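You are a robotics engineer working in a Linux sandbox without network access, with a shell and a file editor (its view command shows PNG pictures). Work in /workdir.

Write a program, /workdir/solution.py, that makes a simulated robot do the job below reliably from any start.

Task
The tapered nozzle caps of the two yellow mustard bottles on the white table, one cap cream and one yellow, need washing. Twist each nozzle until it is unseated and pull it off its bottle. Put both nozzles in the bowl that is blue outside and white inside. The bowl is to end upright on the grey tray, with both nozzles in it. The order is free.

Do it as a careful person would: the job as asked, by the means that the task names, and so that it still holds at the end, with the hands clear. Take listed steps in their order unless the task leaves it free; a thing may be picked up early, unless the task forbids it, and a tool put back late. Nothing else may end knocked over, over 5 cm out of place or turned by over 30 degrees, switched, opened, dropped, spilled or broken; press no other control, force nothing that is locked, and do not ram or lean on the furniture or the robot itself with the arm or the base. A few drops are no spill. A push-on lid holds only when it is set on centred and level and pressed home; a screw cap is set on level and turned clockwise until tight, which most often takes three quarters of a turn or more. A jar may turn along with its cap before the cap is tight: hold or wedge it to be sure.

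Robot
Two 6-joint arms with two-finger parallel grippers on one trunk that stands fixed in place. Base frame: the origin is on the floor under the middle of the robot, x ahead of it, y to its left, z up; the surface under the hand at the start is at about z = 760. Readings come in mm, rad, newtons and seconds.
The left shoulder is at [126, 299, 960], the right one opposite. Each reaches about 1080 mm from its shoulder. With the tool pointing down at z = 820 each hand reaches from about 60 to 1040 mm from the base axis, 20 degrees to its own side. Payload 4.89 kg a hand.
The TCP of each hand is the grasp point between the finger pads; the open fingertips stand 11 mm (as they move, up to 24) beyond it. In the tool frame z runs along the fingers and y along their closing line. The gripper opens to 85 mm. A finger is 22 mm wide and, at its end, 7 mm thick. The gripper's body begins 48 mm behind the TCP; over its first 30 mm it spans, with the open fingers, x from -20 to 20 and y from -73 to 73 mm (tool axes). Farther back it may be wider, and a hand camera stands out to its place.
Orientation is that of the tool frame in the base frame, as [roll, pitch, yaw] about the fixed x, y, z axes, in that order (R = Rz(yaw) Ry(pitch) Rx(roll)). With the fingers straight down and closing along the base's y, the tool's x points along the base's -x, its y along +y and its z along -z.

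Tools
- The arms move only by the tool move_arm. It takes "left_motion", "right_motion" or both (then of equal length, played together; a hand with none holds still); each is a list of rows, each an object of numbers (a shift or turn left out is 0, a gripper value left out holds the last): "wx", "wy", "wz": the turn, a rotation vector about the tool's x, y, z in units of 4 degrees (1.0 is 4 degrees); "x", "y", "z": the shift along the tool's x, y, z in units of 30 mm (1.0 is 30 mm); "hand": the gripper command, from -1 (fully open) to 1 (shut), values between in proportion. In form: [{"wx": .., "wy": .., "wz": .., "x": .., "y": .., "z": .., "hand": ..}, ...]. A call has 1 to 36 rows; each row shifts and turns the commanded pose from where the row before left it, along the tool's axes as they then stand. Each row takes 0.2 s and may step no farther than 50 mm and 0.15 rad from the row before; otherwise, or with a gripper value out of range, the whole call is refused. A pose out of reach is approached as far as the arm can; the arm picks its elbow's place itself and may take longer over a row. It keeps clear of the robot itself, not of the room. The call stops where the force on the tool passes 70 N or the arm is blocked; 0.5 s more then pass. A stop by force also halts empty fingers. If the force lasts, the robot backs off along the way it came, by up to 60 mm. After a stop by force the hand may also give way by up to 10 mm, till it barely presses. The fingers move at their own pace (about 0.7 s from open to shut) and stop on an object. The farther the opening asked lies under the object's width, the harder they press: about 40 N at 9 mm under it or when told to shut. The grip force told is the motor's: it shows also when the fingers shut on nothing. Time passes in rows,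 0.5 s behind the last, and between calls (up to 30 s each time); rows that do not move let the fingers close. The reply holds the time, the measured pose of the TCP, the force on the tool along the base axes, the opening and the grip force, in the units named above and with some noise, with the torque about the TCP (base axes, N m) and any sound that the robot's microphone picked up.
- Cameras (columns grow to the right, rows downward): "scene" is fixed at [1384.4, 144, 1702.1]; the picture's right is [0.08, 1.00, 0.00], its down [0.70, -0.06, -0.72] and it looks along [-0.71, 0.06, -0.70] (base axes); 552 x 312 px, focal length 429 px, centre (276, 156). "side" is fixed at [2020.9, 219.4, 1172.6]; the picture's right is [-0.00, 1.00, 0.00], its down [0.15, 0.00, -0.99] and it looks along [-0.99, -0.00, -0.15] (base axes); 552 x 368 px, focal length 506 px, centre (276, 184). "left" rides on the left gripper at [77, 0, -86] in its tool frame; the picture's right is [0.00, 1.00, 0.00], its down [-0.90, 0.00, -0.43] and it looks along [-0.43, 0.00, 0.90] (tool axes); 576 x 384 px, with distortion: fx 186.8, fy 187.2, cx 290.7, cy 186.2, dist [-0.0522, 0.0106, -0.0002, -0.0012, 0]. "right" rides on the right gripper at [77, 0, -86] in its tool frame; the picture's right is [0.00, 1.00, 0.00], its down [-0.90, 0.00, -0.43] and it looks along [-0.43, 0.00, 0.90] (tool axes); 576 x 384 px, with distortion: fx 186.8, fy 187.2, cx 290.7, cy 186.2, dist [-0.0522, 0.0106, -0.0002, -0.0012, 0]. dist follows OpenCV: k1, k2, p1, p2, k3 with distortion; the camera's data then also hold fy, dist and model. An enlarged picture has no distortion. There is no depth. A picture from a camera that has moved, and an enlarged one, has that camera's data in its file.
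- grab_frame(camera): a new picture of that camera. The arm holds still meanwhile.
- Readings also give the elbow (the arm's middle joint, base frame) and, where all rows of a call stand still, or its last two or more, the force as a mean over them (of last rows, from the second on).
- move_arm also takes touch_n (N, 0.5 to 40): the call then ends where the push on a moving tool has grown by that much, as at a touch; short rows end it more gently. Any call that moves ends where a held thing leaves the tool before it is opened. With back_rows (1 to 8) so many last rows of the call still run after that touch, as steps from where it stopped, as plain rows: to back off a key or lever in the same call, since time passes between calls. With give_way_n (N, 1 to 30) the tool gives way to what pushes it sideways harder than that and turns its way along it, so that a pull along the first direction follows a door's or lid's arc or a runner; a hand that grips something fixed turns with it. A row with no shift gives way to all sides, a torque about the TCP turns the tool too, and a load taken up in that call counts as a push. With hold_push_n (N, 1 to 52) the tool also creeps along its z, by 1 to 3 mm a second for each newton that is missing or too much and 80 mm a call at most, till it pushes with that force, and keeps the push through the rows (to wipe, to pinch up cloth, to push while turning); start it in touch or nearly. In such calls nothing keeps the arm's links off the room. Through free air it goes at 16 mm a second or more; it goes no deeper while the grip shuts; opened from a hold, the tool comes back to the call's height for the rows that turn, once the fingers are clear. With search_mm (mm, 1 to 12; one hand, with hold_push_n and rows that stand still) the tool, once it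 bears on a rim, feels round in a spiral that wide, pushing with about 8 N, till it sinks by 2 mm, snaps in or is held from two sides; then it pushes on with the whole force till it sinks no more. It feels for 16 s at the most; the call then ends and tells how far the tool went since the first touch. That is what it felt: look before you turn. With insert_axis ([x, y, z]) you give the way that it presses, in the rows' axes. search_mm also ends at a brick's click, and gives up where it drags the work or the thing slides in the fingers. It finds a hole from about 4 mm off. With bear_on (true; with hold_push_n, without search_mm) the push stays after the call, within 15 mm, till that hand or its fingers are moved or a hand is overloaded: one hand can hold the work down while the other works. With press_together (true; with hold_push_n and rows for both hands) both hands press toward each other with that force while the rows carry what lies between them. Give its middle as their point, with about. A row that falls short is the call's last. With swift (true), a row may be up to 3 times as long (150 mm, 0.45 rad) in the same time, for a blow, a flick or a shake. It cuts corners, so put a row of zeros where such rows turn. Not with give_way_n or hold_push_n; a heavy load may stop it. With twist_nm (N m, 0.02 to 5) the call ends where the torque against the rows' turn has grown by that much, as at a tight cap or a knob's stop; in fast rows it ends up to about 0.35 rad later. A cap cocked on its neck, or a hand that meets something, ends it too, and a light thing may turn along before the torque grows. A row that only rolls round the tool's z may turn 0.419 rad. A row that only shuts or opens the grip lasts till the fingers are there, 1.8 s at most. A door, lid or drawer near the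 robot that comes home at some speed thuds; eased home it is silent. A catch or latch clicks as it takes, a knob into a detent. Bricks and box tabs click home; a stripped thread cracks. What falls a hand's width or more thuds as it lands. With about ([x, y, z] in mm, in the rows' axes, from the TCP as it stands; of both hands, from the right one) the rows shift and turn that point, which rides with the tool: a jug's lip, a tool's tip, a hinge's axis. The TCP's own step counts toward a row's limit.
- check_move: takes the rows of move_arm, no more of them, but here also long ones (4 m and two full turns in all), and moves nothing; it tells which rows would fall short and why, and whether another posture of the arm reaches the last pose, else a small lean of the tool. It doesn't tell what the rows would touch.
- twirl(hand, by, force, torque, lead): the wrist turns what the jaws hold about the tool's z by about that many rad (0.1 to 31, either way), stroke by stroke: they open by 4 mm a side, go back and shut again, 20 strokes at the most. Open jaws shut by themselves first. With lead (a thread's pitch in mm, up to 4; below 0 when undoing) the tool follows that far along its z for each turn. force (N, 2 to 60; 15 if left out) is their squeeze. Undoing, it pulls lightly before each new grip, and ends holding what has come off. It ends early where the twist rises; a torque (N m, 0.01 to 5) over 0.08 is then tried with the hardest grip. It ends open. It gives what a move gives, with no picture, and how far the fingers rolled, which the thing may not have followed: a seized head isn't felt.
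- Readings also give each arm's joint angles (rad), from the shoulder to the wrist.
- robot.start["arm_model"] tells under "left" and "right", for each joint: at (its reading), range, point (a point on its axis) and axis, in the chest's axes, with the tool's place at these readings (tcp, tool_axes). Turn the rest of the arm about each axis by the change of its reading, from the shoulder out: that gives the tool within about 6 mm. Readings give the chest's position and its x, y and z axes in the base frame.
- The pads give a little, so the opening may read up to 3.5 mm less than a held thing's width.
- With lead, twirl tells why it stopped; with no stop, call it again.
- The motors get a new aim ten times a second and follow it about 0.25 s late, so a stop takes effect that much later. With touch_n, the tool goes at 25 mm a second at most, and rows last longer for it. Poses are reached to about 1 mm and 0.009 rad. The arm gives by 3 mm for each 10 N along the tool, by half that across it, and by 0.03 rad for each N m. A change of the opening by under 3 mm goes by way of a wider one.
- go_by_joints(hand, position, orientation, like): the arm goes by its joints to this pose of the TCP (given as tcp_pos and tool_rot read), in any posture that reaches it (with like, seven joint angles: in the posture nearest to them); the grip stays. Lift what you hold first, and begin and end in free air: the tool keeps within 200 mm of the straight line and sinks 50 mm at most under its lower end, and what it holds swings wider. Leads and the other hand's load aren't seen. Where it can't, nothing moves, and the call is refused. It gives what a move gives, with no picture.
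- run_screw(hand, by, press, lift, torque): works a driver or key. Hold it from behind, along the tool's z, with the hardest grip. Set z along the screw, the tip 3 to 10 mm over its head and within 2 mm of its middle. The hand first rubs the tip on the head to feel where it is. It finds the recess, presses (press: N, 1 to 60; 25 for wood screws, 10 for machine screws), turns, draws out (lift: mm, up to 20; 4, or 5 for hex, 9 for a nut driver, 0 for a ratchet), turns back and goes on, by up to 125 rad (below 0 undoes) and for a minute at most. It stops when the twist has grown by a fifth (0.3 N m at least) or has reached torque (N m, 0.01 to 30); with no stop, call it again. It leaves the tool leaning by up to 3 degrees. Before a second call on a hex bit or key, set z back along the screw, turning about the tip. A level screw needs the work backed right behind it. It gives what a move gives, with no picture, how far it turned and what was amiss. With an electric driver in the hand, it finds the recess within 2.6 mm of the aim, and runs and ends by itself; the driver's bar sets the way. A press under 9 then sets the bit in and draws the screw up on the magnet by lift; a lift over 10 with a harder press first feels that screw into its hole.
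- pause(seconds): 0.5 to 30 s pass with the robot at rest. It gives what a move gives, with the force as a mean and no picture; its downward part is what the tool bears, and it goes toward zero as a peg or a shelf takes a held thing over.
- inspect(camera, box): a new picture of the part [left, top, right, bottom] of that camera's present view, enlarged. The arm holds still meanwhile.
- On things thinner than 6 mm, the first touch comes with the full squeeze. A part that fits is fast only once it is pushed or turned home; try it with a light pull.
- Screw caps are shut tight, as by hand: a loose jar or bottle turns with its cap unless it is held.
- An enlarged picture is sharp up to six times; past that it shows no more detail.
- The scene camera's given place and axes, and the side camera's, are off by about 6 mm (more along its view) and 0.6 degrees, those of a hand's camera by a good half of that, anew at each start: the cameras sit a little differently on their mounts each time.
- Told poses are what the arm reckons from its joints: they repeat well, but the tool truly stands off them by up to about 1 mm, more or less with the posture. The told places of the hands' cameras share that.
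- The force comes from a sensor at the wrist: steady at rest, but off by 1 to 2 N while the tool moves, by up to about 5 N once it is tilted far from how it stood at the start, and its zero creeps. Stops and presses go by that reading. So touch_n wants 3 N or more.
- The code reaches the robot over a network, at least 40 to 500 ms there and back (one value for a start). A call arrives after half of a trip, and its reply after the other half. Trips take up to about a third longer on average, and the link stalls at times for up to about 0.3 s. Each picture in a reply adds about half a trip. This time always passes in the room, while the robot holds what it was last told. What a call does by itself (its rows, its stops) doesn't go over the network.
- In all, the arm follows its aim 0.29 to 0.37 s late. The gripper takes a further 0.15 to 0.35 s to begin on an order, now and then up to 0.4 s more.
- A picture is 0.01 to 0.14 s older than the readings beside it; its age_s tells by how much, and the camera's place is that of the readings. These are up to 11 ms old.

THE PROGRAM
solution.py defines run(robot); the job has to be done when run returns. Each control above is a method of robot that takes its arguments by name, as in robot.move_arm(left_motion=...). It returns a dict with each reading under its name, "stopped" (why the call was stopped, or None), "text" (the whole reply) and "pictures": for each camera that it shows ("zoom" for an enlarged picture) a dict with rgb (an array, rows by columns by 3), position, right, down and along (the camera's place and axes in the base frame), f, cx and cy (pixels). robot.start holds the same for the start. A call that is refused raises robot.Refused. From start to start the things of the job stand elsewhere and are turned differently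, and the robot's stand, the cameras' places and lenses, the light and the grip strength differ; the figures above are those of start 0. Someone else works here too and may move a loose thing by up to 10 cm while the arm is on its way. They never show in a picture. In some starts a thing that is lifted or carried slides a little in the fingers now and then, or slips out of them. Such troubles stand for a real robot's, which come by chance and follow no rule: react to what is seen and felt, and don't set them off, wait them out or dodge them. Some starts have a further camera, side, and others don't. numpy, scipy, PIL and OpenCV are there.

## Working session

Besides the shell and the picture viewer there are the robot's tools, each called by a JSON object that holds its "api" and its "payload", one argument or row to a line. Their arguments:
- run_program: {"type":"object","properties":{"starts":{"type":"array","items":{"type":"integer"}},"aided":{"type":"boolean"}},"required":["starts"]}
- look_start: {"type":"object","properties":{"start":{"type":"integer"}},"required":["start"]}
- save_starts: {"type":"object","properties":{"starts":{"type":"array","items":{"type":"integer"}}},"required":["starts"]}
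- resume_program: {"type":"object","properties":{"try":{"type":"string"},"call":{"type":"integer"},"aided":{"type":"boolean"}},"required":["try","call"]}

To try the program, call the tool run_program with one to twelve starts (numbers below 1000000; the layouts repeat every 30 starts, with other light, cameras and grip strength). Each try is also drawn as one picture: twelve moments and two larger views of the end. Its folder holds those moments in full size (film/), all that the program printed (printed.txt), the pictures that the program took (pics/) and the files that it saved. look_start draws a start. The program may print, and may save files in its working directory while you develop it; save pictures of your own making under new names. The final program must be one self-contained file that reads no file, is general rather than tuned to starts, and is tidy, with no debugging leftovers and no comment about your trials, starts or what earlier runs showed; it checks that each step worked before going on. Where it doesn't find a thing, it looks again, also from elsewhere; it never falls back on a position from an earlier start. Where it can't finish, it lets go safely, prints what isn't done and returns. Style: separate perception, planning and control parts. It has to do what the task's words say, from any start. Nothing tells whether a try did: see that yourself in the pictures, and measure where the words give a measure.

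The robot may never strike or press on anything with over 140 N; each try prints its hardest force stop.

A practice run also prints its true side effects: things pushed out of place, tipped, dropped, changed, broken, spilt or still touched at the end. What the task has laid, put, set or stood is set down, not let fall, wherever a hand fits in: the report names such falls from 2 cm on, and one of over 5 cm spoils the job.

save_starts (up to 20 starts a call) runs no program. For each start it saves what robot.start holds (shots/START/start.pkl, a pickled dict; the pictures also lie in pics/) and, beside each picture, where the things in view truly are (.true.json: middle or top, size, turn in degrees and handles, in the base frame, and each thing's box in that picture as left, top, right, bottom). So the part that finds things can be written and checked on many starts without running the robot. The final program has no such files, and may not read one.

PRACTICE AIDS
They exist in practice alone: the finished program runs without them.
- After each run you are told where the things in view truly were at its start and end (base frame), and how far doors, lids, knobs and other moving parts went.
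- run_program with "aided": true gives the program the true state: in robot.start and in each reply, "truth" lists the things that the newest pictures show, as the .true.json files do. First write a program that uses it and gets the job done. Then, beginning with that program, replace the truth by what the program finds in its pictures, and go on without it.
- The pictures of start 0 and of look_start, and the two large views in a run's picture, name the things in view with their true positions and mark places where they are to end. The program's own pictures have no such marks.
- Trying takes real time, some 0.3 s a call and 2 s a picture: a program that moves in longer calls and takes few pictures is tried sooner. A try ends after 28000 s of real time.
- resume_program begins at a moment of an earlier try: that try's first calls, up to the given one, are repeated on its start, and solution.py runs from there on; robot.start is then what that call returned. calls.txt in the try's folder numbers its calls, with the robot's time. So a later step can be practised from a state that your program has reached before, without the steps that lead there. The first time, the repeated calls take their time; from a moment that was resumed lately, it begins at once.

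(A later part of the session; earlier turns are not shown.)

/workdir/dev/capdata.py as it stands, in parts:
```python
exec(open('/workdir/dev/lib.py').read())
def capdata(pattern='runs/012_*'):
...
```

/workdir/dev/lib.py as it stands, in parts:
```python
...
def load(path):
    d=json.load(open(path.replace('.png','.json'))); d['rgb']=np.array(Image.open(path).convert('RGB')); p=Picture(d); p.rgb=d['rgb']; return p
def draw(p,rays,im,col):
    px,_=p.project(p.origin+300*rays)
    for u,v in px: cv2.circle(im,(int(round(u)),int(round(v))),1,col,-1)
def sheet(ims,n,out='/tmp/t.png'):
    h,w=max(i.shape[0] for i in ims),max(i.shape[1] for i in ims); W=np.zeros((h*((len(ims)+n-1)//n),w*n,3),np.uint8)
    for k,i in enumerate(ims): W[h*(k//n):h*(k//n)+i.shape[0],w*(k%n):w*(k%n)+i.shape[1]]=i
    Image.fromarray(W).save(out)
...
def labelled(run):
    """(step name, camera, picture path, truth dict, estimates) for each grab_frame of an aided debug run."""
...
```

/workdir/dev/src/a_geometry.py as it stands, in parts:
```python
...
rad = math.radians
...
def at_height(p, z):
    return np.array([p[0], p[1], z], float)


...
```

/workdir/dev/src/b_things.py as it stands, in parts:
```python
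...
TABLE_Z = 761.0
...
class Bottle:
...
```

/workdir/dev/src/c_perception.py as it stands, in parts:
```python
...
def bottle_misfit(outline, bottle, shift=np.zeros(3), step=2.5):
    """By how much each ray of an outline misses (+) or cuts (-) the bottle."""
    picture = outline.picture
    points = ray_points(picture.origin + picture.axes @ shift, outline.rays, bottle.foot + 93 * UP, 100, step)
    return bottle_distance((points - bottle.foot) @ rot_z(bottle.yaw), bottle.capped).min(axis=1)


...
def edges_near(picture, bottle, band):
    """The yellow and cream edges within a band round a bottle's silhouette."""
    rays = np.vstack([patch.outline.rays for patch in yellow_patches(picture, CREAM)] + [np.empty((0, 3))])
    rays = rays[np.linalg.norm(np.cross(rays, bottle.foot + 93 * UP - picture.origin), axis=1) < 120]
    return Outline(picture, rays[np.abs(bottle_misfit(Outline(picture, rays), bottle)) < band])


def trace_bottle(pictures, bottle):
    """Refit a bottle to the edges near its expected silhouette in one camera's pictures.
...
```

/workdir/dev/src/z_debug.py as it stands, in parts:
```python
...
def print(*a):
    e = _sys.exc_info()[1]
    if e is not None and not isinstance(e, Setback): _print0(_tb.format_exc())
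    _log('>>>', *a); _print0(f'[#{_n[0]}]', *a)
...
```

```bash
cd /workdir; awk '/^#22 /,/^#39 /' runs/013_start24/log.txt | cut -c1-190; echo ....; awk '/^#138 /,/^#147 /' runs/013_start41/log.txt | cut -c1-190; echo ...; awk '/^#168 /,/^#198 /' runs/013_start41/log.txt | cut -c1-190
```

```text
#22 23.8 carry_bowl<move_bowl move_arm R 2  [475.6, -28.0, 862.4] F [-1.4, -1.0, -2.9] T [0.28, 0.02, 0.07] w 11.9 53.7 
      truth ('cereal', [531, -75, 839], -104, 0)
      est bowl [529.7 -73.5 761. ]
#23 28.2 carry_bowl<move_bowl move_arm R 2  [493.3, -67.9, 862.9] F [-1.7, -0.6, 1.0] T [0.25, 0.02, 0.06] w 5.1 52.3 STOP FAULT bowl
      truth ('cereal', [554, -112, 824], -98, 7)
      est bowl [ 547.3 -113.1  761. ]
>>> Setback in move_bowl: the bowl was not carried on: FAULT bowl
#24 30.0 let_go move_arm R 36  [493.3, -67.6, 856.8] F [-1.7, -0.8, 1.1] T [0.11, -0.06, 0.06] w 5.1 52.0 STOP stopped in row 6 (right hand): TOUCH
      truth ('cereal', [554, -112, 818], -98, 7)
#25 32.5 let_go move_arm R 1 0.36235294117647054 [493.7, -67.7, 856.3] F [-1.5, -0.8, 1.3] T [0.09, -0.23, 0.08] w 26.9 0.4 
      truth ('cereal', [554, -117, 814], -97, 11)
#26 34.5 let_go move_arm R 6  [471.6, -50.5, 936.9] F [-1.2, -1.2, -0.1] T [0.14, -0.17, 0.06] w 26.9 0.1 
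      truth ('cereal', [549, -129, 809], -98, 23)
#28 37.1 travel<look_at_tray move_arm R 8  [594.3, -232.6, 1113.3] F [-0.5, -0.2, -0.6] T [0.03, -0.07, -0.01] w 26.9 0.0 
#29  look_at_tray<review_bowl grab_frame {'camera': 'right'}
      find_tray (array([ 596., -235.]), 0)
      est tray [ 596. -235.] 0
      est bowl [ 550.5 -134.5  765. ]
      caps [] False
#30  glance_at_bottles<move_bowl grab_frame {'camera': 'scene'}
#32 40.8 travel<look_at_bowl move_arm R 5  [528.7, -147.6, 1058.6] F [-1.1, -0.8, -0.3] T [0.09, -0.16, 0.0] w 26.9 0.0 
#33  look_at_bowl<take_bowl grab_frame {'camera': 'right'}
      est bowl [ 556.5 -127.   765. ]
#34 42.7 take_bowl<move_bowl move_arm R 1 -0.2941176470588236 [528.7, -147.5, 1058.5] F [-0.8, -0.3, 0.3] T [0.04, -0.09, -0.01] w 54.7 0.0 
#36 44.8 travel<take_bowl move_arm R 6  [507.8, -42.1, 903.0] F [-1.0, -1.1, 1.1] T [0.19, -0.1, 0.07] w 54.7 0.0 
#37  confirm_bowl<take_bowl grab_frame {'camera': 'right'}
>>> Setback in move_bowl: the bowl is not seen from near by
#38 47.0 let_go move_arm R 6  [493.4, -17.8, 983.2] F [-1.3, -0.8, -0.1] T [0.09, -0.17, 0.05] w 54.7 0.0 
#40 49.6 travel<look_at_tray move_arm R 8  [589.9, -235.6, 1113.0] F [-0.1, -0.6, 0.1] T [0.07, 0.0, 0.01] w 54.7 0.0 
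#41  look_at_tray<review_bowl grab_frame {'camera': 'right'}
      find_tray (array([ 596., -235.]), 0)
      est tray [ 596. -235.] 0
      est bowl [ 549.5 -134.5  765. ]
      caps [] False
#42  glance_at_bottles<move_bowl grab_frame {'camera': 'scene'}
#44 53.3 travel<look_at_bowl move_arm R 5  [527.5, -147.5, 1059.6] F [-0.4, -0.8, 0.1] T [0.13, -0.05, 0.02] w 54.7 0.0 
#45  look_at_bowl<take_bowl grab_frame {'camera': 'right'}
      est bowl [ 557. -127.  765.]
#47 55.7 travel<take_bowl move_arm R 6  [508.2, -41.6, 902.5] F [-1.4, -1.6, 0.5] T [0.22, -0.18, 0.08] w 54.7 0.0 
#48  confirm_bowl<take_bowl grab_frame {'camera': 'right'}
>>> Setback in move_bowl: the bowl is not seen from near by
#49 58.0 let_go move_arm R 6  [494.0, -17.3, 983.8] F [-1.1, -0.8, 0.1] T [0.1, -0.14, 0.04] w 54.7 0.0 
#51 60.5 travel<look_at_tray move_arm R 8  [589.8, -235.4, 1113.6] F [-0.6, -0.2, -0.3] T [0.03, -0.09, 0.0] w 54.7 0.1 
#52  look_at_tray<review_bowl grab_frame {'camera': 'right'}
      find_tray (array([ 596., -235.]), 0)
      est tray [ 596. -235.] 0
      est bowl [ 549.5 -134.5  765. ]
      caps [] False
#54 64.0 travel<park move_arm R 10  [490.2, -550.0, 1129.3] F [0.2, -0.1, -0.1] T [0.01, 0.04, 0.0] w 54.7 0.0 
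#55  glance_at_bottles<take_bottle grab_frame {'camera': 'scene'}
      est bottle 0 [568.7 328.6] 30.7 True
#57 67.4 travel<look_at_bottle move_arm L 8  [536.4, 309.5, 1065.4] F [-0.7, 0.0, 0.9] T [-0.03, -0.07, -0.02] w 85.3 0.1 
#58  look_at_bottle<take_bottle grab_frame {'camera': 'left'}
      est bottle 0 [563.7 322.3] -151.5 True
#60 70.3 travel<take_bottle move_arm L 6  [503.0, 288.2, 990.9] F [0.0, -0.7, 0.7] T [0.01, 0.0, 0.04] w 85.3 0.1 
#62  confirm_bottle<take_bottle grab_frame {'camera': 'left'}
#63 72.7 take_bottle<uncap move_arm L 6  [502.4, 288.0, 891.4] F [-0.5, -1.2, 0.9] T [0.04, -0.01, 0.08] w 85.3 0.1 
#64  confirm_bottle<take_bottle grab_frame {'camera': 'left'}
      est bottle 0 [559.  321.5] -151.4 True
#65 76.7 take_bottle<uncap move_arm L 14  [550.4, 316.2, 856.1] F [-0.6, -1.4, 0.9] T [0.02, 0.0, 0.09] w 85.3 0.0 
#66  confirm_bottle<take_bottle grab_frame {'camera': 'left'}
#67 78.2 take_bottle<uncap pause {'seconds': 0.5} [0.49, -0.47, -0.13] [-0.43, -1.28, 0.62]
#68 80.7 take_bottle<uncap move_arm L 1 1.0 [550.3, 316.3, 856.4] F [-0.5, -0.3, 0.4] T [0.02, -0.06, 0.06] w 54.4 53.4 
      truth ('honey ', [559, 321, 840], 29, 1) ('nozzle', [560, 320, 929], 29, 1)
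#70 82.2 carry_bottle<uncap move_arm L 3  [551.1, 316.6, 867.5] F [-0.9, -1.1, -4.6] T [0.07, -0.1, 0.04] w 54.4 53.0 
      truth ('honey ', [560, 322, 852], 29, 1) ('nozzle', [561, 320, 941], 29, 1)
      est bottle 0 [559.  321.5] -151.4 True
#71 83.8 carry_bottle<uncap move_arm L 4  [582.0, 234.6, 868.8] F [-0.6, -1.0, -4.0] T [-0.01, -0.04, 0.02] w 54.4 53.2 
      truth ('honey ', [590, 240, 853], 29, 2) ('nozzle', [591, 238, 942], 29, 2)
      est bottle 0 [590. 240.] -151.4 True
#72 86.1 carry_bottle<uncap move_arm L 12  [582.1, 234.7, 856.6] F [-0.3, -1.1, -2.8] T [-0.06, 0.09, 0.05] w 54.4 53.7 STOP stopped in row 9 (left hand): TOUCH
      truth ('honey ', [590, 240, 841], 29, 2) ('nozzle', [592, 238, 929], 29, 2)
#73 87.5 take_cap<uncap move_arm R 1 -0.45882352941176463 [490.6, -549.6, 1129.3] F [0.6, 0.1, -0.2] T [-0.02, 0.08, -0.01] w 61.9 0.2 
      truth ('honey ', [591, 240, 841], 29, 2)
#75 94.4 travel<take_cap move_arm R 30  [589.5, 240.2, 991.1] F [0.1, -0.8, -0.4] T [0.11, 0.02, 0.0] w 61.9 0.0 
      truth ('honey ', [590, 240, 841], 30, 2)
#76 95.4 travel<take_cap move_arm R 1  [590.7, 240.3, 995.0] F [0.3, -0.7, -1.2] T [0.1, 0.05, -0.01] w 61.9 0.0 
      truth ('honey ', [591, 240, 841], 29, 2)
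#77  take_cap<uncap grab_frame {'camera': 'right'}
#78 98.0 take_cap<uncap move_arm R 8  [590.2, 239.8, 994.8] F [0.5, 0.2, -0.1] T [-0.03, 0.08, -0.01] w 61.9 0.0 
      truth ('honey ', [591, 240, 841], 30, 2)
#79  take_cap<uncap grab_frame {'camera': 'right'}
      est bottle 0 [591.8 238.5] -148.0 True
#80 99.4 take_cap<uncap move_arm R 1  [592.0, 238.7, 975.4] F [0.1, -0.3, 0.2] T [0.03, 0.01, 0.0] w 61.9 0.1 
      truth ('nozzle', [592, 238, 929], 30, 2)
#81 101.8 take_cap<uncap move_arm R 8  [592.4, 238.9, 935.2] F [0.2, -0.4, 0.1] T [0.05, 0.03, -0.01] w 61.9 0.1 
#82 103.9 take_cap<uncap move_arm R 1 1.0 [592.4, 238.9, 935.4] F [1.0, -1.2, 0.3] T [0.1, 0.01, 0.0] w 36.4 54.5 
      truth ('honey ', [590, 240, 841], 30, 2) ('nozzle', [591, 238, 929], 30, 2)
#83 111.8 unscrew<uncap move_arm R 36  [592.6, 237.9, 938.7] F [2.7, -1.3, 0.0] T [0.05, 0.05, -0.05] w 36.4 53.9 
      truth ('honey ', [590, 240, 841], 29, 1) ('nozzle', [591, 238, 933], -26, 1)
#84 113.2 unscrew<uncap move_arm R 1 -0.17647058823529416 [591.6, 238.3, 938.7] F [0.3, -0.2, -0.6] T [0.03, 0.03, -0.01] w 50.3 0.1 
      truth ('honey ', [591, 240, 841], 30, 2) ('nozzle', [591, 238, 933], -25, 2)
#85 116.6 unscrew<uncap move_arm R 13  [592.2, 238.9, 937.9] F [0.5, -1.0, 0.2] T [0.13, 0.07, -0.01] w 50.3 0.1 
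#86 118.2 unscrew<uncap move_arm R 1 1.0 [592.4, 239.0, 937.9] F [0.0, -0.9, 0.2] T [0.08, 0.01, -0.03] w 36.7 53.6 
#87 123.6 unscrew<uncap move_arm R 23  [592.0, 238.6, 941.1] F [-0.1, -1.3, 0.5] T [-0.06, -0.01, -0.01] w 36.7 54.2 
      truth ('honey ', [591, 240, 841], 30, 1) ('nozzle', [592, 241, 936], 171, 2)
#88 124.8 cap_comes_off<unscrew pause {'seconds': 0.5} [0.02, -1.48, 0.34] [-0.45, 0.01, -3.49]
      truth ('honey ', [591, 240, 841], 30, 2)
#89 126.9 cap_comes_off<unscrew move_arm R 7  [592.2, 238.3, 950.5] F [0.1, -0.4, -1.2] T [0.04, 0.01, -0.02] w 36.7 54.4 
      truth ('nozzle', [592, 241, 945], 171, 2)
#90 128.1 cap_comes_off<unscrew pause {'seconds': 0.5} [0.07, -0.48, -1.13] [-0.44, -1.31, -3.1]
#91 129.8 cap_comes_off<unscrew move_arm R 5  [591.7, 238.6, 970.3] F [0.9, -0.2, -1.1] T [0.01, 0.12, -0.02] w 36.7 53.4 
      truth ('nozzle', [592, 241, 965], 171, 2)
      est bottle 0 [591.8 238.5] -148.0 False
#93 134.0 travel<put_cap_in_bowl move_arm R 16  [552.2, -134.5, 885.8] F [0.8, 0.2, -0.1] T [-0.03, 0.1, -0.02] w 36.7 53.6 
      truth ('nozzle', [554, -133, 881], 114, 2)
#94 135.0 travel<put_cap_in_bowl move_arm R 1  [549.9, -134.7, 883.4] F [0.7, -0.1, 0.1] T [0.02, 0.1, -0.01] w 36.7 53.5 
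      truth ('nozzle', [552, -134, 878], 114, 2)
#95  put_cap_in_bowl<uncap grab_frame {'camera': 'right'}
      truth ('nozzle', [551, -134, 878], 114, 2)
      truth ('nozzle', [551, -133, 878], 114, 2)
#97 137.1 travel<look_at_bowl move_arm R 5  [525.0, -142.4, 1059.0] F [-1.1, -0.8, -0.7] T [0.12, -0.18, 0.0] w 36.7 53.6 
      truth ('nozzle', [528, -141, 1055], 113, 15)
#98  look_at_bowl<put_cap_in_bowl grab_frame {'camera': 'right'}
      est bowl [ 545.  -137.5  765. ]
#100 140.7 travel<put_cap_in_bowl move_arm R 7  [543.1, -138.4, 958.9] F [0.1, -0.3, 0.1] T [0.04, 0.01, 0.0] w 0.0 39.6 STOP FAULT cap
      truth ('nozzle', [541, -155, 789], -140, 114)
>>> Setback in uncap: the right hand was stopped: FAULT cap
#101 142.1 let_go move_arm R 3  [539.1, -139.6, 995.1] F [-0.2, 0.2, -0.7] T [-0.04, -0.03, -0.02] w 0.0 39.6 
#102 143.2 let_go move_arm L 36  [582.5, 234.8, 856.5] F [-0.4, -0.8, -2.9] T [0.0, -0.12, 0.01] w 54.4 54.1 STOP stopped in row 2 (left hand): TOUCH
#103 144.8 let_go move_arm L 1 -1.0 [582.5, 234.9, 856.5] F [-0.4, -1.0, 0.3] T [0.04, -0.07, 0.04] w 85.3 0.0 
      truth ('honey ', [589, 241, 840], 30, 0)
#105 147.5 release_bottle<let_go move_arm L 9  [529.3, 206.0, 992.0] F [-0.7, -1.6, 0.5] T [0.06, -0.07, 0.08] w 85.3 0.0 
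#107 149.7 travel<look_at_bottle move_arm L 6  [559.8, 221.0, 1065.2] F [0.2, 0.0, -0.1] T [-0.01, -0.03, -0.01] w 85.3 0.1 
#108  look_at_bottle<review_bottle grab_frame {'camera': 'left'}
      est bottle 0 [594.3 240.3] 29.5 False
#110 153.5 travel<park move_arm L 11  [490.6, 549.6, 1130.0] F [0.3, 0.3, -0.5] T [-0.06, 0.02, 0.01] w 84.7 0.2 
#112 155.4 travel<look_at_tray move_arm R 5  [590.4, -235.8, 1114.5] F [0.0, -0.5, 0.2] T [0.04, 0.03, -0.03] w 0.0 39.8 
#113  look_at_tray<review_bowl grab_frame {'camera': 'right'}
      find_tray (array([ 596., -235.]), 0)
      est tray [ 596. -235.] 0
      est bowl [ 551. -133.  765.]
      caps [array([ -9.5, -15.1,   0. ])] False
#115 158.8 travel<park move_arm R 10  [492.0, -551.0, 1129.9] F [0.3, -0.3, -0.2] T [0.02, 0.06, -0.01] w 0.0 39.8 
#116 159.8 travel<park move_arm R 1  [489.8, -550.3, 1129.6] F [0.1, 0.5, -0.5] T [-0.07, 0.01, -0.01] w 0.0 39.7 
#117  glance_at_bottles<take_bottle grab_frame {'camera': 'scene'}
#119 166.8 travel<look_at_bottle move_arm L 26  [627.9, 258.6, 1065.4] F [-0.4, 1.1, 0.4] T [-0.15, -0.06, 0.1] w 85.3 0.0 
#120  look_at_bottle<take_bottle grab_frame {'camera': 'left'}
      est bottle 0 [584.5 240.5] 30.4 False
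#122 169.3 travel<take_bottle move_arm L 6  [646.1, 275.7, 991.0] F [0.8, 0.5, 1.2] T [0.06, -0.01, 0.08] w 84.7 0.0 
#124  confirm_bottle<take_bottle grab_frame {'camera': 'left'}
#125 171.7 take_bottle<uncap move_arm L 6  [646.2, 276.1, 891.5] F [-0.4, 0.0, 0.5] T [0.04, -0.02, 0.1] w 84.7 0.1 
#126  confirm_bottle<take_bottle grab_frame {'camera': 'left'}
      est bottle 0 [586.7 242.2] 30.2 False
#127 175.7 take_bottle<uncap move_arm L 14  [596.4, 246.2, 857.1] F [-0.2, 1.3, 1.2] T [0.0, -0.06, 0.22] w 84.7 0.1 
#128  confirm_bottle<take_bottle grab_frame {'camera': 'left'}
#129 177.1 take_bottle<uncap pause {'seconds': 0.5} [0.35, -0.13, -0.77] [0.11, 1.31, 1.02]
#130 179.3 take_bottle<uncap move_arm L 1 1.0 [596.7, 246.2, 857.1] F [0.1, -0.1, 0.7] T [0.07, -0.01, 0.13] w 54.4 52.9 
      truth ('honey ', [589, 242, 840], 30, 0)
#132 183.8 carry_bottle<uncap move_arm L 3  [596.8, 246.1, 868.8] F [0.0, 0.1, 0.5] T [0.04, 0.0, 0.06] w 54.7 53.4 STOP FAULT bottle
      truth ('honey ', [589, 241, 840], 29, 0)
      est bottle 0 [586.7 242.2] 30.2 False
>>> Setback in uncap: the bottle was not carried on: FAULT bottle
#133 185.0 let_go move_arm L 36  [596.8, 246.1, 868.8] F [-0.6, 0.2, 0.7] T [0.02, -0.01, 0.11] w 54.7 53.1 STOP stopped in row 3 (left hand): TOUCH
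#134 186.4 let_go move_arm L 1 -1.0 [596.8, 246.1, 868.8] F [-0.2, 0.1, 0.9] T [0.07, -0.05, 0.1] w 85.3 0.1 
#136 189.1 release_bottle<let_go move_arm L 9  [648.3, 277.0, 1004.1] F [0.3, 0.9, 0.7] T [-0.03, 0.03, 0.14] w 85.3 0.1 
#138 191.2 travel<look_at_bottle move_arm L 6  [619.7, 260.7, 1066.1] F [-0.2, 0.5, -0.3] T [-0.07, 0.0, 0.03] w 85.3 0.0 
#139  look_at_bottle<review_bottle grab_frame {'camera': 'left'}
      est bottle 0 [584.8 241. ] 29.4 False
#141 197.8 travel<park move_arm L 26  [490.3, 549.4, 1130.7] F [0.0, 0.9, 0.4] T [-0.15, -0.01, 0.01] w 85.3 0.0 
#143 200.7 travel<look_at_tray move_arm R 10  [590.4, -234.6, 1114.1] F [-0.6, -0.4, -0.7] T [0.06, -0.1, 0.01] w 0.0 39.8 
#144  look_at_tray<review_bowl grab_frame {'camera': 'right'}
      find_tray (array([ 596., -235.]), 0)
      est tray [ 596. -235.] 0
      est bowl [ 549.5 -133.   765. ]
      caps [array([ -8. , -15.1,   0. ])] False
#146 204.2 travel<park move_arm R 10  [489.8, -549.8, 1129.6] F [0.0, 0.0, -0.2] T [-0.02, 0.02, -0.02] w 0.0 40.0 
#147  glance_at_bottles<take_bottle grab_frame {'camera': 'scene'}
#149 211.2 travel<look_at_bottle move_arm L 26  [618.4, 258.7, 1066.8] F [0.5, 1.6, 0.0] T [-0.21, 0.07, 0.08] w 85.3 0.1 
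#150 212.2 travel<look_at_bottle move_arm L 1  [617.2, 260.2, 1064.4] F [-0.5, 1.2, 0.1] T [-0.17, -0.05, 0.09] w 85.3 0.0 
#151  look_at_bottle<take_bottle grab_frame {'camera': 'left'}
      est bottle 0 [585.  241.1] 29.8 False
#153 214.8 travel<take_bottle move_arm L 6  [645.9, 276.3, 990.2] F [-0.7, 1.0, 0.7] T [-0.01, -0.05, 0.22] w 85.3 0.1 
#155  confirm_bottle<take_bottle grab_frame {'camera': 'left'}
#156 217.1 take_bottle<uncap move_arm L 6  [645.9, 276.4, 890.8] F [0.0, 0.3, 0.8] T [0.04, -0.03, 0.13] w 85.3 0.0 
#157  confirm_bottle<take_bottle grab_frame {'camera': 'left'}
      est bottle 0 [587.2 242.5] 29.1 False
#158 221.1 take_bottle<uncap move_arm L 14  [595.8, 248.1, 856.3] F [-0.3, 1.1, 1.8] T [0.06, -0.16, 0.22] w 85.3 0.0 
#159  confirm_bottle<take_bottle grab_frame {'camera': 'left'}
#160 222.6 take_bottle<uncap pause {'seconds': 0.5} [0.17, 0.03, -0.16] [-0.06, 0.88, 1.54]
#161 224.8 take_bottle<uncap move_arm L 1 1.0 [596.3, 248.0, 856.1] F [0.6, 0.8, 0.6] T [-0.02, 0.06, 0.21] w 54.4 53.4 
      truth ('honey ', [588, 243, 840], 29, 1)
#163 226.3 carry_bottle<uncap move_arm L 3  [595.9, 247.8, 867.8] F [-0.2, 1.0, -4.4] T [-0.03, 0.02, 0.2] w 54.4 52.8 
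      truth ('honey ', [588, 243, 852], 29, 1)
      est bottle 0 [587.2 242.5] 29.1 False
#164 227.9 carry_bottle<uncap move_arm L 4  [567.2, 327.3, 868.2] F [0.0, 0.2, -3.8] T [0.07, -0.04, 0.12] w 54.4 53.5 
      truth ('honey ', [559, 322, 852], 29, 1)
      est bottle 0 [559.  321.5] 28.6 False
#165 230.2 carry_bottle<uncap move_arm L 12  [567.6, 326.7, 856.2] F [0.2, 0.6, -1.6] T [0.12, -0.09, 0.13] w 54.4 53.3 STOP stopped in row 8 (left hand): TOUCH
< truncated lines 191-289 >
...5 -134.5  765. ]
>>> Setback in uncap: the bowl is not seen under the hand
#242 343.0 let_go move_arm R 36  [558.9, -129.3, 830.0] F [0.3, -0.4, 0.6] T [-0.04, -0.06, -0.03] w 36.7 53.5 STOP stopped in row 30 (right hand): TOUCH
      truth ('nozzle', [541, -155, 791], -142, 112) ('nozzle', [559, -129, 829], -178, 0) ('cereal', [548, -129, 809], -99, 21)
#243 344.4 let_go move_arm R 1 -0.38117647058823545 [558.9, -129.5, 829.9] F [0.4, -0.5, -0.1] T [-0.07, 0.08, 0.02] w 58.5 0.0 
      truth ('nozzle', [541, -154, 795], -150, 107) ('nozzle', [577, -132, 800], 114, 95) ('cereal', [549, -126, 811], -98, 16)
#244 346.4 let_go move_arm R 6  [558.6, -128.8, 915.3] F [0.2, 0.6, -1.3] T [-0.1, 0.02, -0.02] w 58.5 0.0 
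      truth ('nozzle', [541, -156, 789], -141, 113) ('nozzle', [577, -133, 797], 126, 90) ('cereal', [549, -129, 809], -99, 23)
#245 347.5 let_go move_arm L 36  [708.2, 130.4, 859.2] F [-0.6, -0.4, -2.8] T [0.11, -0.05, 0.13] w 54.4 53.0 STOP stopped in row 3 (left hand): TOUCH
      truth ('mustar', [709, 120, 843], 88, 0)
#246 348.9 let_go move_arm L 1 -1.0 [708.2, 130.4, 859.2] F [-1.5, 0.4, 0.5] T [0.05, -0.09, 0.22] w 85.3 0.0 
#248 351.7 release_bottle<let_go move_arm L 9  [708.3, 191.1, 994.1] F [0.5, -0.5, 0.4] T [0.09, 0.04, -0.02] w 85.3 0.0 
#250 353.8 travel<look_at_bottle move_arm L 6  [708.6, 158.6, 1065.7] F [-0.7, 0.7, 0.1] T [-0.1, -0.08, 0.03] w 85.3 0.0 
#251  look_at_bottle<review_bottle grab_frame {'camera': 'left'}
      est bottle 1 [706.7 115.9] -92.0 False
#253 358.4 travel<park move_arm L 17  [488.2, 550.9, 1130.4] F [-0.2, 0.0, -1.0] T [0.01, -0.03, -0.03] w 85.3 0.1 
#254 359.4 travel<park move_arm L 1  [490.2, 550.1, 1130.4] F [-0.4, 1.0, -0.4] T [-0.17, -0.05, -0.01] w 85.3 0.1 
#256 361.8 travel<look_at_tray move_arm R 7  [590.3, -235.3, 1114.1] F [-0.3, 0.5, -0.7] T [-0.11, -0.06, -0.01] w 58.5 0.0 
#257  look_at_tray<review_bowl grab_frame {'camera': 'right'}
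      find_tray (array([ 596., -235.]), 0)
      est tray [ 596. -235.] 0
      est bowl [ 549.5 -134.5  765. ]
      caps [array([25.2,  1. ,  0. ]), array([ -8.6, -14.4,   0. ])] False
#259 365.2 travel<park move_arm R 10  [490.4, -550.3, 1131.1] F [-0.1, 0.2, -0.6] T [-0.04, 0.01, -0.01] w 58.5 0.1 
#260  glance_at_bottles<take_bottle grab_frame {'camera': 'scene'}
#262 370.7 travel<look_at_bottle move_arm L 18  [708.9, 152.8, 1063.8] F [0.9, 0.9, 0.6] T [-0.09, 0.1, -0.06] w 85.3 0.1 
#263  look_at_bottle<take_bottle grab_frame {'camera': 'left'}
      est bottle 1 [706.5 116.5] 89.1 False
#265 373.4 travel<take_bottle move_arm L 6  [707.5, 186.6, 990.2] F [0.3, 0.4, 1.0] T [0.1, 0.03, 0.02] w 85.3 0.1 
#267  confirm_bottle<take_bottle grab_frame {'camera': 'left'}
#268 375.8 take_bottle<uncap move_arm L 6  [707.5, 186.7, 890.2] F [0.2, -0.1, 1.6] T [0.22, 0.05, 0.02] w 85.3 0.0 
#269  confirm_bottle<take_bottle grab_frame {'camera': 'left'}
      est bottle 1 [706.9 120.6] 88.3 False
#270 379.8 take_bottle<uncap move_arm L 14  [707.2, 130.8, 855.0] F [-0.5, 0.1, 0.6] T [0.09, 0.0, 0.1] w 85.3 0.0 
#271  confirm_bottle<take_bottle grab_frame {'camera': 'left'}
#272 381.2 take_bottle<uncap pause {'seconds': 0.5} [0.18, 0.45, -0.28] [-0.34, 0.31, 1.07]
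#273 383.5 take_bottle<uncap move_arm L 1 1.0 [707.5, 131.1, 855.1] F [-0.4, 0.0, 0.8] T [0.12, 0.02, 0.14] w 54.4 52.7 
      truth ('mustar', [707, 120, 843], 88, 0)
#275 385.0 carry_bottle<uncap move_arm L 3  [707.0, 130.5, 866.5] F [0.4, -0.2, -3.9] T [0.12, 0.05, 0.0] w 54.4 52.6 
      truth ('mustar', [707, 120, 854], 88, 0)
      est bottle 1 [706.9 120.6] 88.3 False
#276 387.0 carry_bottle<uncap move_arm L 6  [808.5, 205.5, 866.2] F [0.0, -0.2, -4.5] T [0.04, 0.0, 0.04] w 54.4 52.6 
      truth ('mustar', [809, 195, 854], 89, 1)
      est bottle 1 [809.  195.3] 89.7 False
#277 389.0 carry_bottle<uncap move_arm L 6  [910.1, 280.2, 865.9] F [-0.7, -0.4, -4.1] T [0.09, -0.01, 0.14] w 54.4 52.3 
      truth ('mustar', [911, 269, 854], 91, 1)
      est bottle 1 [911.1 270. ] 91.1 False
#278 391.3 carry_bottle<uncap move_arm L 14  [910.7, 280.1, 855.0] F [0.1, -0.4, -0.8] T [0.27, 0.06, 0.05] w 54.4 52.4 STOP stopped in row 9 (left hand): TOUCH
      truth ('mustar', [912, 269, 843], 91, 1)
#279 392.9 release_bottle<uncap move_arm L 1 -1.0 [910.7, 280.1, 855.1] F [-0.2, -0.3, 1.1] T [0.15, 0.0, 0.07] w 85.3 0.0 
      truth ('mustar', [913, 270, 843], 91, 0)
#281 395.6 release_bottle<uncap move_arm L 9  [910.2, 340.6, 990.6] F [-0.5, 0.3, 0.6] T [0.07, 0.0, 0.08] w 85.3 0.0 
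#283 398.2 travel<look_at_bottle move_arm L 8  [893.3, 301.4, 1066.1] F [0.0, 0.1, -0.5] T [-0.05, -0.03, -0.01] w 85.3 0.0 
#284  look_at_bottle<review_bottle grab_frame {'camera': 'left'}
      est bottle 1 [912.9 264.3] -88.4 False
#286 401.5 travel<look_at_tray move_arm R 10  [590.6, -234.4, 1114.9] F [-0.6, -0.4, -0.2] T [0.08, -0.1, 0.0] w 58.5 0.1 
#287  look_at_tray<review_bowl grab_frame {'camera': 'right'}
      find_tray (array([ 596., -235.]), 0)
      est tray [ 596. -235.] 0
      est bowl [ 549.5 -134.5  765. ]
      caps [array([24.9,  0.7,  0. ]), array([ -8.7, -14.2,   0. ])] False
#288  glance_at_bottles<move_bowl grab_frame {'camera': 'scene'}
#290 406.9 travel<park move_arm L 15  [491.2, 550.4, 1132.9] F [0.0, -0.1, 0.2] T [0.01, 0.02, 0.01] w 85.3 0.0 
#291 407.8 travel<park move_arm L 1  [489.8, 549.6, 1129.9] F [0.5, 0.0, -0.5] T [-0.01, 0.06, 0.01] w 85.3 0.1 
#293 409.8 travel<look_at_bowl move_arm R 5  [527.2, -147.9, 1060.8] F [-0.8, -0.4, -0.3] T [0.05, -0.11, 0.0] w 58.5 0.0 
#294  look_at_bowl<take_bowl grab_frame {'camera': 'right'}
      est bowl [ 557.  -125.5  765. ]
#295 411.7 take_bowl<move_bowl move_arm R 1 -0.2941176470588236 [527.2, -148.0, 1060.8] F [-0.8, -0.3, 0.0] T [0.03, -0.11, -0.01] w 55.8 0.1 
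#297 413.8 travel<take_bowl move_arm R 6  [507.8, -40.4, 904.4] F [-1.0, -1.0, 1.1] T [0.14, -0.11, 0.05] w 55.8 0.1 
#298  confirm_bowl<take_bowl grab_frame {'camera': 'right'}
>>> Setback in move_bowl: the bowl is not seen from near by
#299 416.1 let_go move_arm R 6  [494.2, -16.4, 984.7] F [-1.2, -0.4, 0.6] T [0.06, -0.14, 0.03] w 55.8 0.1 
#301 418.6 travel<look_at_tray move_arm R 8  [590.0, -234.5, 1114.8] F [-0.2, -0.2, 0.1] T [0.01, -0.01, -0.02] w 55.8 0.2 
#302  look_at_tray<review_bowl grab_frame {'camera': 'right'}
      find_tray (array([ 596., -235.]), 0)
      est tray [ 596. -235.] 0
      est bowl [ 549.5 -133.   765. ]
      caps [array([25. , -0.2,  0. ]), array([ -8.5, -15.9,   0. ])] False
#303  glance_at_bottles<move_bowl grab_frame {'camera': 'scene'}
#305 421.9 travel<look_at_bowl move_arm R 5  [526.7, -146.2, 1060.7] F [-0.3, -0.7, 0.2] T [0.1, -0.03, 0.01] w 55.8 0.0 
#306  look_at_bowl<take_bowl grab_frame {'camera': 'right'}
      est bowl [ 557. -127.  765.]
#308 424.3 travel<take_bowl move_arm R 6  [507.1, -41.3, 904.4] F [-1.1, -0.4, 0.7] T [0.05, -0.13, 0.02] w 55.8 0.0 
#309  confirm_bowl<take_bowl grab_frame {'camera': 'right'}
>>> Setback in move_bowl: the bowl is not seen from near by
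#310 426.5 let_go move_arm R 6  [493.0, -17.7, 985.2] F [-0.9, -1.0, 0.4] T [0.12, -0.1, 0.04] w 55.8 0.1 
#312 429.0 travel<look_at_tray move_arm R 8  [590.1, -234.9, 1114.6] F [-0.6, -0.2, -0.8] T [0.01, -0.07, -0.03] w 55.8 0.0 
#313  look_at_tray<review_bowl grab_frame {'camera': 'right'}
      find_tray (array([ 596., -235.]), 0)
      est tray [ 596. -235.] 0
      est bowl [ 549.5 -134.5  765. ]
      caps [array([24.9,  0.5,  0. ]), array([ -8.5, -14.9,   0. ])] False
#314  glance_at_bottles<move_bowl grab_frame {'camera': 'scene'}
#316 432.3 travel<look_at_bowl move_arm R 5  [527.5, -147.5, 1060.9] F [-0.5, -0.6, -0.3] T [0.08, -0.07, 0.01] w 55.8 0.0 
#317  look_at_bowl<take_bowl grab_frame {'camera': 'right'}
      est bowl [ 557. -127.  765.]
#319 434.7 travel<take_bowl move_arm R 6  [507.4, -41.3, 904.5] F [-1.0, -0.8, 0.6] T [0.11, -0.12, 0.05] w 55.8 0.0 
#320  confirm_bowl<take_bowl grab_frame {'camera': 'right'}
>>> Setback in move_bowl: the bowl is not seen from near by
#321 436.9 let_go move_arm R 6  [494.0, -17.2, 984.7] F [-1.0, -1.1, -0.1] T [0.09, -0.13, 0.04] w 55.8 0.1 
#323 439.4 travel<look_at_tray move_arm R 8  [590.8, -234.8, 1114.9] F [-0.2, 0.4, -0.5] T [-0.09, -0.02, -0.02] w 55.8 0.1 
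#324  look_at_tray<review_bowl grab_frame {'camera': 'right'}
      find_tray (array([ 596., -235.]), 0)
      est tray [ 596. -235.] 0
      est bowl [ 549.5 -134.5  765. ]
      caps [array([24.9,  0.9,  0. ]), array([ -9. , -14.5,   0. ])] False
#325  glance_at_bottles<move_bowl grab_frame {'camera': 'scene'}
#327 442.9 travel<look_at_bowl move_arm R 5  [527.9, -147.7, 1060.5] F [-0.5, -0.1, -0.1] T [0.01, -0.05, -0.02] w 55.8 0.1 
#328  look_at_bowl<take_bowl grab_frame {'camera': 'right'}
      est bowl [ 557.  -125.5  765. ]
#330 445.3 travel<take_bowl move_arm R 6  [507.4, -39.8, 904.4] F [-0.5, -0.8, 0.7] T [0.12, -0.05, 0.03] w 55.8 0.0 
#331  confirm_bowl<take_bowl grab_frame {'camera': 'right'}
>>> Setback in move_bowl: the bowl is not seen from near by
#332 447.5 let_go move_arm R 6  [494.0, -15.4, 984.8] F [-0.7, -1.1, 0.4] T [0.12, -0.06, 0.02] w 55.8 0.0 
#334 450.1 travel<look_at_tray move_arm R 8  [590.4, -234.1, 1115.0] F [-0.7, -0.1, 0.2] T [-0.01, -0.07, -0.02] w 55.8 0.1 
#335  look_at_tray<review_bowl grab_frame {'camera': 'right'}
      find_tray (array([ 596., -235.]), 0)
      est tray [ 596. -235.] 0
      est bowl [ 551.  -134.5  765. ]
      caps [array([24.8,  1. ,  0. ]), array([ -9.3, -14.2,   0. ])] False
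#336  glance_at_bottles<move_bowl grab_frame {'camera': 'scene'}
#338 453.4 travel<look_at_bowl move_arm R 5  [528.3, -147.1, 1060.6] F [-0.9, -0.4, 0.1] T [0.05, -0.11, -0.01] w 55.8 0.1 
#339  look_at_bowl<take_bowl grab_frame {'camera': 'right'}
      est bowl [ 557. -127.  765.]
#341 455.8 travel<take_bowl move_arm R 6  [507.1, -41.1, 904.8] F [-1.0, -0.6, 0.4] T [0.07, -0.13, 0.03] w 55.8 0.2 
#342  confirm_bowl<take_bowl grab_frame {'camera': 'right'}
>>> Setback in move_bowl: the bowl is not seen from near by
#343 458.0 let_go move_arm R 6  [493.8, -17.3, 985.9] F [-0.8, -0.8, 0.9] T [0.11, -0.07, 0.02] w 55.8 0.0 
#345 460.6 travel<look_at_tray move_arm R 8  [590.0, -234.4, 1115.6] F [-0.2, 0.0, 0.2] T [-0.03, -0.02, -0.03] w 55.8 0.1 
#346  look_at_tray<review_bowl grab_frame {'camera': 'right'}
      find_tray (array([ 596., -235.]), 0)
      est tray [ 596. -235.] 0
      est bowl [ 549.5 -133.   765. ]
      caps [array([25.7,  0.3,  0. ]), array([ -7.8, -16. ,   0. ])] False
#347  glance_at_bottles<move_bowl grab_frame {'camera': 'scene'}
#349 464.0 travel<look_at_bowl move_arm R 5  [526.9, -145.4, 1061.5] F [-0.5, -0.5, -0.2] T [0.07, -0.07, 0.0] w 55.8 0.1 
#350 465.0 travel<look_at_bowl move_arm R 1  [527.3, -145.3, 1059.5] F [0.0, -0.3, -0.1] T [0.02, 0.01, 0.01] w 55.8 0.1 
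#351  look_at_bowl<take_bowl grab_frame {'camera': 'right'}
      est bowl [ 557.  -125.5  765. ]
#353 467.4 travel<take_bowl move_arm R 6  [507.6, -39.2, 903.2] F [-1.1, -0.7, 0.9] T [0.1, -0.13, 0.03] w 55.8 0.0 
#354  confirm_bowl<take_bowl grab_frame {'camera': 'right'}
>>> Setback in move_bowl: the bowl is not seen from near by
#355 469.6 let_go move_arm R 6  [493.7, -16.0, 984.4] F [-1.1, -0.7, 0.7] T [0.09, -0.11, 0.02] w 55.8 0.0 
#357 472.1 travel<look_at_tray move_arm R 8  [591.0, -234.4, 1113.8] F [-0.5, -0.2, -0.3] T [-0.02, -0.05, -0.01] w 55.8 0.1 
#358  look_at_tray<review_bowl grab_frame {'camera': 'right'}
      find_tray (array([ 596., -235.]), 0)
      est tray [ 596. -235.] 0
      est bowl [ 551.  -134.5  765. ]
      caps [array([23.8,  1.2,  0. ]), array([ -9.7, -14.4,   0. ])] False
#360 475.6 travel<park move_arm R 10  [491.6, -550.7, 1129.9] F [0.2, 0.4, -0.4] T [-0.08, 0.05, -0.01] w 55.8 0.0 
>>> Not done: the bowl is not on the tray
....
...
#168 301.3 take_bottle<uncap move_arm L 1 1.0 [488.9, 559.7, 856.2] F [-2.2, -0.6, 2.9] T [0.07, -0.13, 0.08] w 54.4 49.3 
      truth ('honey ', [485, 560, 840], 9, 0) ('nozzle', [485, 560, 929], 9, 0)
#170 307.2 carry_bottle<uncap move_arm L 3  [489.3, 559.7, 868.1] F [-2.7, -0.4, -1.1] T [0.1, -0.1, 0.09] w 54.4 49.2 STOP FAULT bottle
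      est bottle 1 [479.1 559.6] 18.3 True
>>> Setback in uncap: the bottle was not carried on: FAULT bottle
#171 308.6 let_go move_arm L 36  [489.3, 559.6, 868.1] F [-3.2, 0.0, -0.5] T [0.08, -0.05, 0.04] w 54.4 48.8 STOP stopped in row 2 (left hand): TOUCH
#172 310.4 let_go move_arm L 1 -1.0 [489.3, 559.6, 868.1] F [-3.0, 0.0, -1.3] T [0.06, -0.08, 0.05] w 85.3 0.2 
#174 313.6 release_bottle<let_go move_arm L 9  [549.1, 563.7, 1003.6] F [-2.7, -0.2, -1.5] T [0.08, -0.04, 0.04] w 85.3 0.0 
#176 316.1 travel<look_at_bottle move_arm L 6  [516.7, 562.1, 1065.1] F [-0.4, -0.1, -0.7] T [0.05, -0.03, 0.02] w 85.3 0.0 
#177  look_at_bottle<review_bottle grab_frame {'camera': 'left'}
      est bottle 1 [492.7 560.7] -172.9 True
#179 320.8 travel<look_at_tray move_arm R 12  [556.6, -158.0, 1113.2] F [-0.9, -0.3, -0.4] T [0.04, -0.13, -0.01] w 46.4 0.1 
#180 321.9 travel<look_at_tray move_arm R 1  [554.9, -158.0, 1114.4] F [0.0, -0.7, -0.3] T [0.07, -0.01, 0.01] w 46.8 0.2 
#181  look_at_tray<review_bowl grab_frame {'camera': 'right'}
      find_tray (array([ 560., -158.]), 0)
      est tray [ 560. -158.] 0
      est bowl [ 566. -161.  765.]
      caps [array([-15.4,  -2.8,   0. ])] True
#183 326.7 travel<park move_arm R 12  [490.5, -550.2, 1129.1] F [-0.5, -0.1, -0.8] T [0.01, -0.07, 0.01] w 46.8 0.1 
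#184  glance_at_bottles<take_bottle grab_frame {'camera': 'scene'}
#186 331.5 travel<look_at_bottle move_arm L 1  [530.0, 562.3, 1065.7] F [-0.9, -0.1, -0.6] T [0.03, -0.13, 0.02] w 85.3 0.1 
#187  look_at_bottle<take_bottle grab_frame {'camera': 'left'}
      est bottle 1 [493.8 560.6] 7.5 True
#189 336.6 travel<take_bottle move_arm L 6  [563.8, 563.7, 991.0] F [-2.8, -0.1, -1.6] T [0.06, -0.05, 0.05] w 85.3 0.1 
#191  confirm_bottle<take_bottle grab_frame {'camera': 'left'}
#192 339.9 take_bottle<uncap move_arm L 6  [563.7, 563.8, 891.5] F [-2.7, 0.0, -0.8] T [0.07, -0.14, 0.07] w 85.3 0.1 
#193  confirm_bottle<take_bottle grab_frame {'camera': 'left'}
      est bottle 1 [468.7 559.2] 11.3 True
#194 345.6 take_bottle<uncap move_arm L 19  [483.0, 560.4, 858.7] F [-2.9, -0.1, -1.1] T [0.06, -0.09, 0.08] w 85.3 0.0 STOP stopped in row 19 (left hand): TOUCH
      truth ('honey ', [480, 560, 840], 9, 0) ('nozzle', [480, 560, 929], 9, 0)
>>> Setback in uncap: the left hand was stopped: stopped in row 19 (left hand): the force on the tool changed by as much as was asked; the commanded pose now lies on the row's line, as far a
#196 348.8 release_bottle<let_go move_arm L 9  [543.9, 566.9, 993.2] F [-2.9, 0.4, -1.2] T [0.03, -0.1, 0.11] w 85.3 0.0 
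#198 351.4 travel<look_at_bottle move_arm L 6  [506.8, 563.0, 1065.7] F [-0.7, -0.4, -0.9] T [0.09, -0.05, 0.0] w 85.3 0.0 
```

```bash
cd /workdir; awk '/^#150 /,/^#378/' runs/013_start40/log.txt | grep -E "truth \('nozz|est cap|fetch_cap move|>>>|STOP" | cut -c1-200 | head -30; echo ....; awk '/^#196 /,/^#300/' runs/013_start36/log.txt | grep -E "truth \('nozz|est cap|fetch_cap move|>>>|STOP" | cut -c1-200 | head -30; echo ....; awk '/^#155 /,/^#310/' runs/013_start39/log.txt | grep -E "truth \('nozz|est cap|fetch_cap move|>>>" | cut -c1-200 | head -14
```

```text
....
....
```

```bash
cd /workdir; export OMP_NUM_THREADS=1 OPENBLAS_NUM_THREADS=1
cat > /tmp/a.py <<'E'
exec(open('/workdir/dev/lib.py').read())
L=labelled('runs/013_start41')
S=[x for x in L if x[0].startswith(('look_at_bottle<take','confirm_bottle')) and abs(x[3]['honey'][0][0]-485)<3 and x[3]['honey'][1] in (9,10,8)]
ims=[]
for x in S[-3:]:
    p=load(x[2]); c,y,_=x[3]['honey']; b=Bottle(at_height(c+0.5,TABLE_Z),rad(y)); im=p.rgb.copy()
    o=edges_near(p,b,14); draw(p,o.rays,im,(255,0,0)); t=trace_bottle([p],b); m=bottle_misfit(o,b)
    print(x[0],x[2],t and (t.foot-b.foot,math.degrees(t.yaw)),np.percentile(m,[10,50,90])); ims.append(im)
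sheet(ims,3)
E
python3 /tmp/a.py; grep -a -E "truth \('nozz|est cap|fetch_cap move|>>>" runs/013_start40/log.txt | grep -a -A22 "FAULT cap" | cut -c1-170 | head -24;  grep -a -E "truth \('nozz|est cap|fetch_cap move|>>>" runs/013_start36/log.txt | grep -a -A16 "FAULT cap" | cut -c1-170
```

```text
look_at_bottle<take_bottle runs/013_start41/pics/222_left.png (array([8.3, 0.1, 0. ]), 7.495778875368319) [-0.   2.6 11.3]
confirm_bottle<take_bottle runs/013_start41/pics/226_left.png (array([5.5, 0.1, 0. ]), 8.747876118557038) [-2.6  0.5  9.1]
confirm_bottle<take_bottle runs/013_start41/pics/228_left.png (array([4. , 0.2, 0. ]), 7.782984760966899) [-2.1  0.5  4.6]
>>> Setback in uncap: the right hand was stopped: FAULT cap
      est cap (array([ 655.8, -104.7,  777.6]), array([ 6.3,  5.5, -5.4]))
#184 315.7 fetch_cap move_arm R 1 -0.22352941176470598 [667.4, -120.2, 992.8] F [0.5, 0.1, 0.0] T [-0.02, 0.1, 0.01] w 52.6 0.0 
>>> Setback in fetch_cap: a dropped cap cannot be reached
      est cap (array([ 653.9, -102.1,  777.7]), array([ 6.3,  5.5, -5.5]))
>>> Setback in fetch_cap: a dropped cap cannot be reached
      est cap (array([652.3, -99.3, 777.8]), array([ 6.3,  5.4, -5.6]))
>>> Setback in fetch_cap: a dropped cap cannot be reached
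      truth ('nozzle', [591, 241, 930], 112, 2)
      truth ('nozzle', [591, 241, 929], 112, 2)
      truth ('nozzle', [591, 239, 933], 55, 1)
      truth ('nozzle', [590, 240, 933], 55, 2)
      truth ('nozzle', [589, 240, 945], -110, 2)
      truth ('nozzle', [589, 240, 965], -110, 2)
      truth ('nozzle', [601, -139, 880], -169, 2)
      truth ('nozzle', [600, -139, 878], -169, 2)
      truth ('nozzle', [581, -143, 878], -169, 2)
      truth ('nozzle', [581, -143, 816], -168, 2)
      truth ('nozzle', [581, -143, 797], -168, 2) ('nozzle', [660, -100, 776], 62, 123)
      truth ('nozzle', [582, -145, 789], -166, 0) ('nozzle', [660, -101, 776], 60, 123) ('cereal', [596, -137, 798], -67, 0)
      est cap (array([661.9, -99.4, 783.4]), array([ 6.2,  7.8, -0.2]))
#361 624.9 fetch_cap move_arm R 1 -0.22352941176470598 [668.1, -121.8, 992.3] F [0.9, 0.5, 0.8] T [-0.11, 0.14, 0.04] w 52.6 0.0 
#363 628.0 travel<fetch_cap move_arm R 7  [716.7, -111.3, 848.5] F [0.4, 0.2, 0.7] T [-0.06, 0.04, 0.04] w 52.6 0.0 
>>> Setback in uncap: the right hand was stopped: FAULT cap
      est cap (array([671.6, 217.6, 773.6]), array([-7. , -4.6, -5.5]))
#229 342.4 fetch_cap move_arm L 1 -0.22352941176470598 [687.5, 198.9, 994.1] F [-1.1, 0.4, 0.1] T [-0.07, -0.12, -0.01] w 52.0 0.1 
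#231 350.6 travel<fetch_cap move_arm L 36  [702.7, 236.7, 887.4] F [0.5, 0.6, 0.9] T [-0.09, 0.04, 0.0] w 52.0 0.1 
#232 351.6 travel<fetch_cap move_arm L 1  [702.2, 237.4, 857.6] F [0.6, 0.2, 0.8] T [-0.07, 0.04, -0.02] w 52.0 0.2 
#233 352.5 travel<fetch_cap move_arm L 1  [700.5, 236.4, 856.0] F [0.3, 1.0, 1.2] T [-0.16, 0.0, 0.01] w 52.0 0.1 
#234 356.9 fetch_cap move_arm L 18  [682.3, 224.2, 789.5] F [0.0, 0.9, 1.2] T [-0.13, -0.03, 0.03] w 52.0 0.0 
#235 358.9 fetch_cap move_arm L 1 1.0 [682.3, 224.3, 789.6] F [0.0, 0.8, 1.3] T [-0.12, -0.04, 0.03] w 36.8 39.6 
      truth ('nozzle', [673, 218, 776], 112, 125)
#236 360.8 fetch_cap move_arm L 6  [700.2, 236.1, 856.4] F [0.0, 0.5, -0.2] T [-0.13, -0.01, 0.02] w 36.8 39.7 
      truth ('nozzle', [690, 230, 843], 112, 125)
      truth ('nozzle', [711, 39, 776], -152, 123)
>>> Setback in fetch_cap: the left hand was stopped: stopped in row 18 (left hand): the held thing left the tool; the commanded pose is now the measured one
      est cap (array([710.5,  40.1, 773.5]), array([-3.2, -7.9, -5.3]))
#262 398.2 fetch_cap move_arm R 1 -0.22352941176470598 [726.0, 33.1, 992.7] F [0.6, 1.0, 0.3] T [-0.13, 0.07, 0.05] w 52.0 0.0 
#264 406.0 travel<fetch_cap move_arm R 34  [713.7, 49.8, 860.1] F [0.6, 0.6, -0.6] T [-0.08, 0.06, 0.01] w 52.0 0.0 
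#265 410.3 fetch_cap move_arm R 18  [713.7, 50.3, 789.8] F [0.3, 1.0, -0.1] T [-0.14, 0.03, 0.02] w 52.0 0.1 
```

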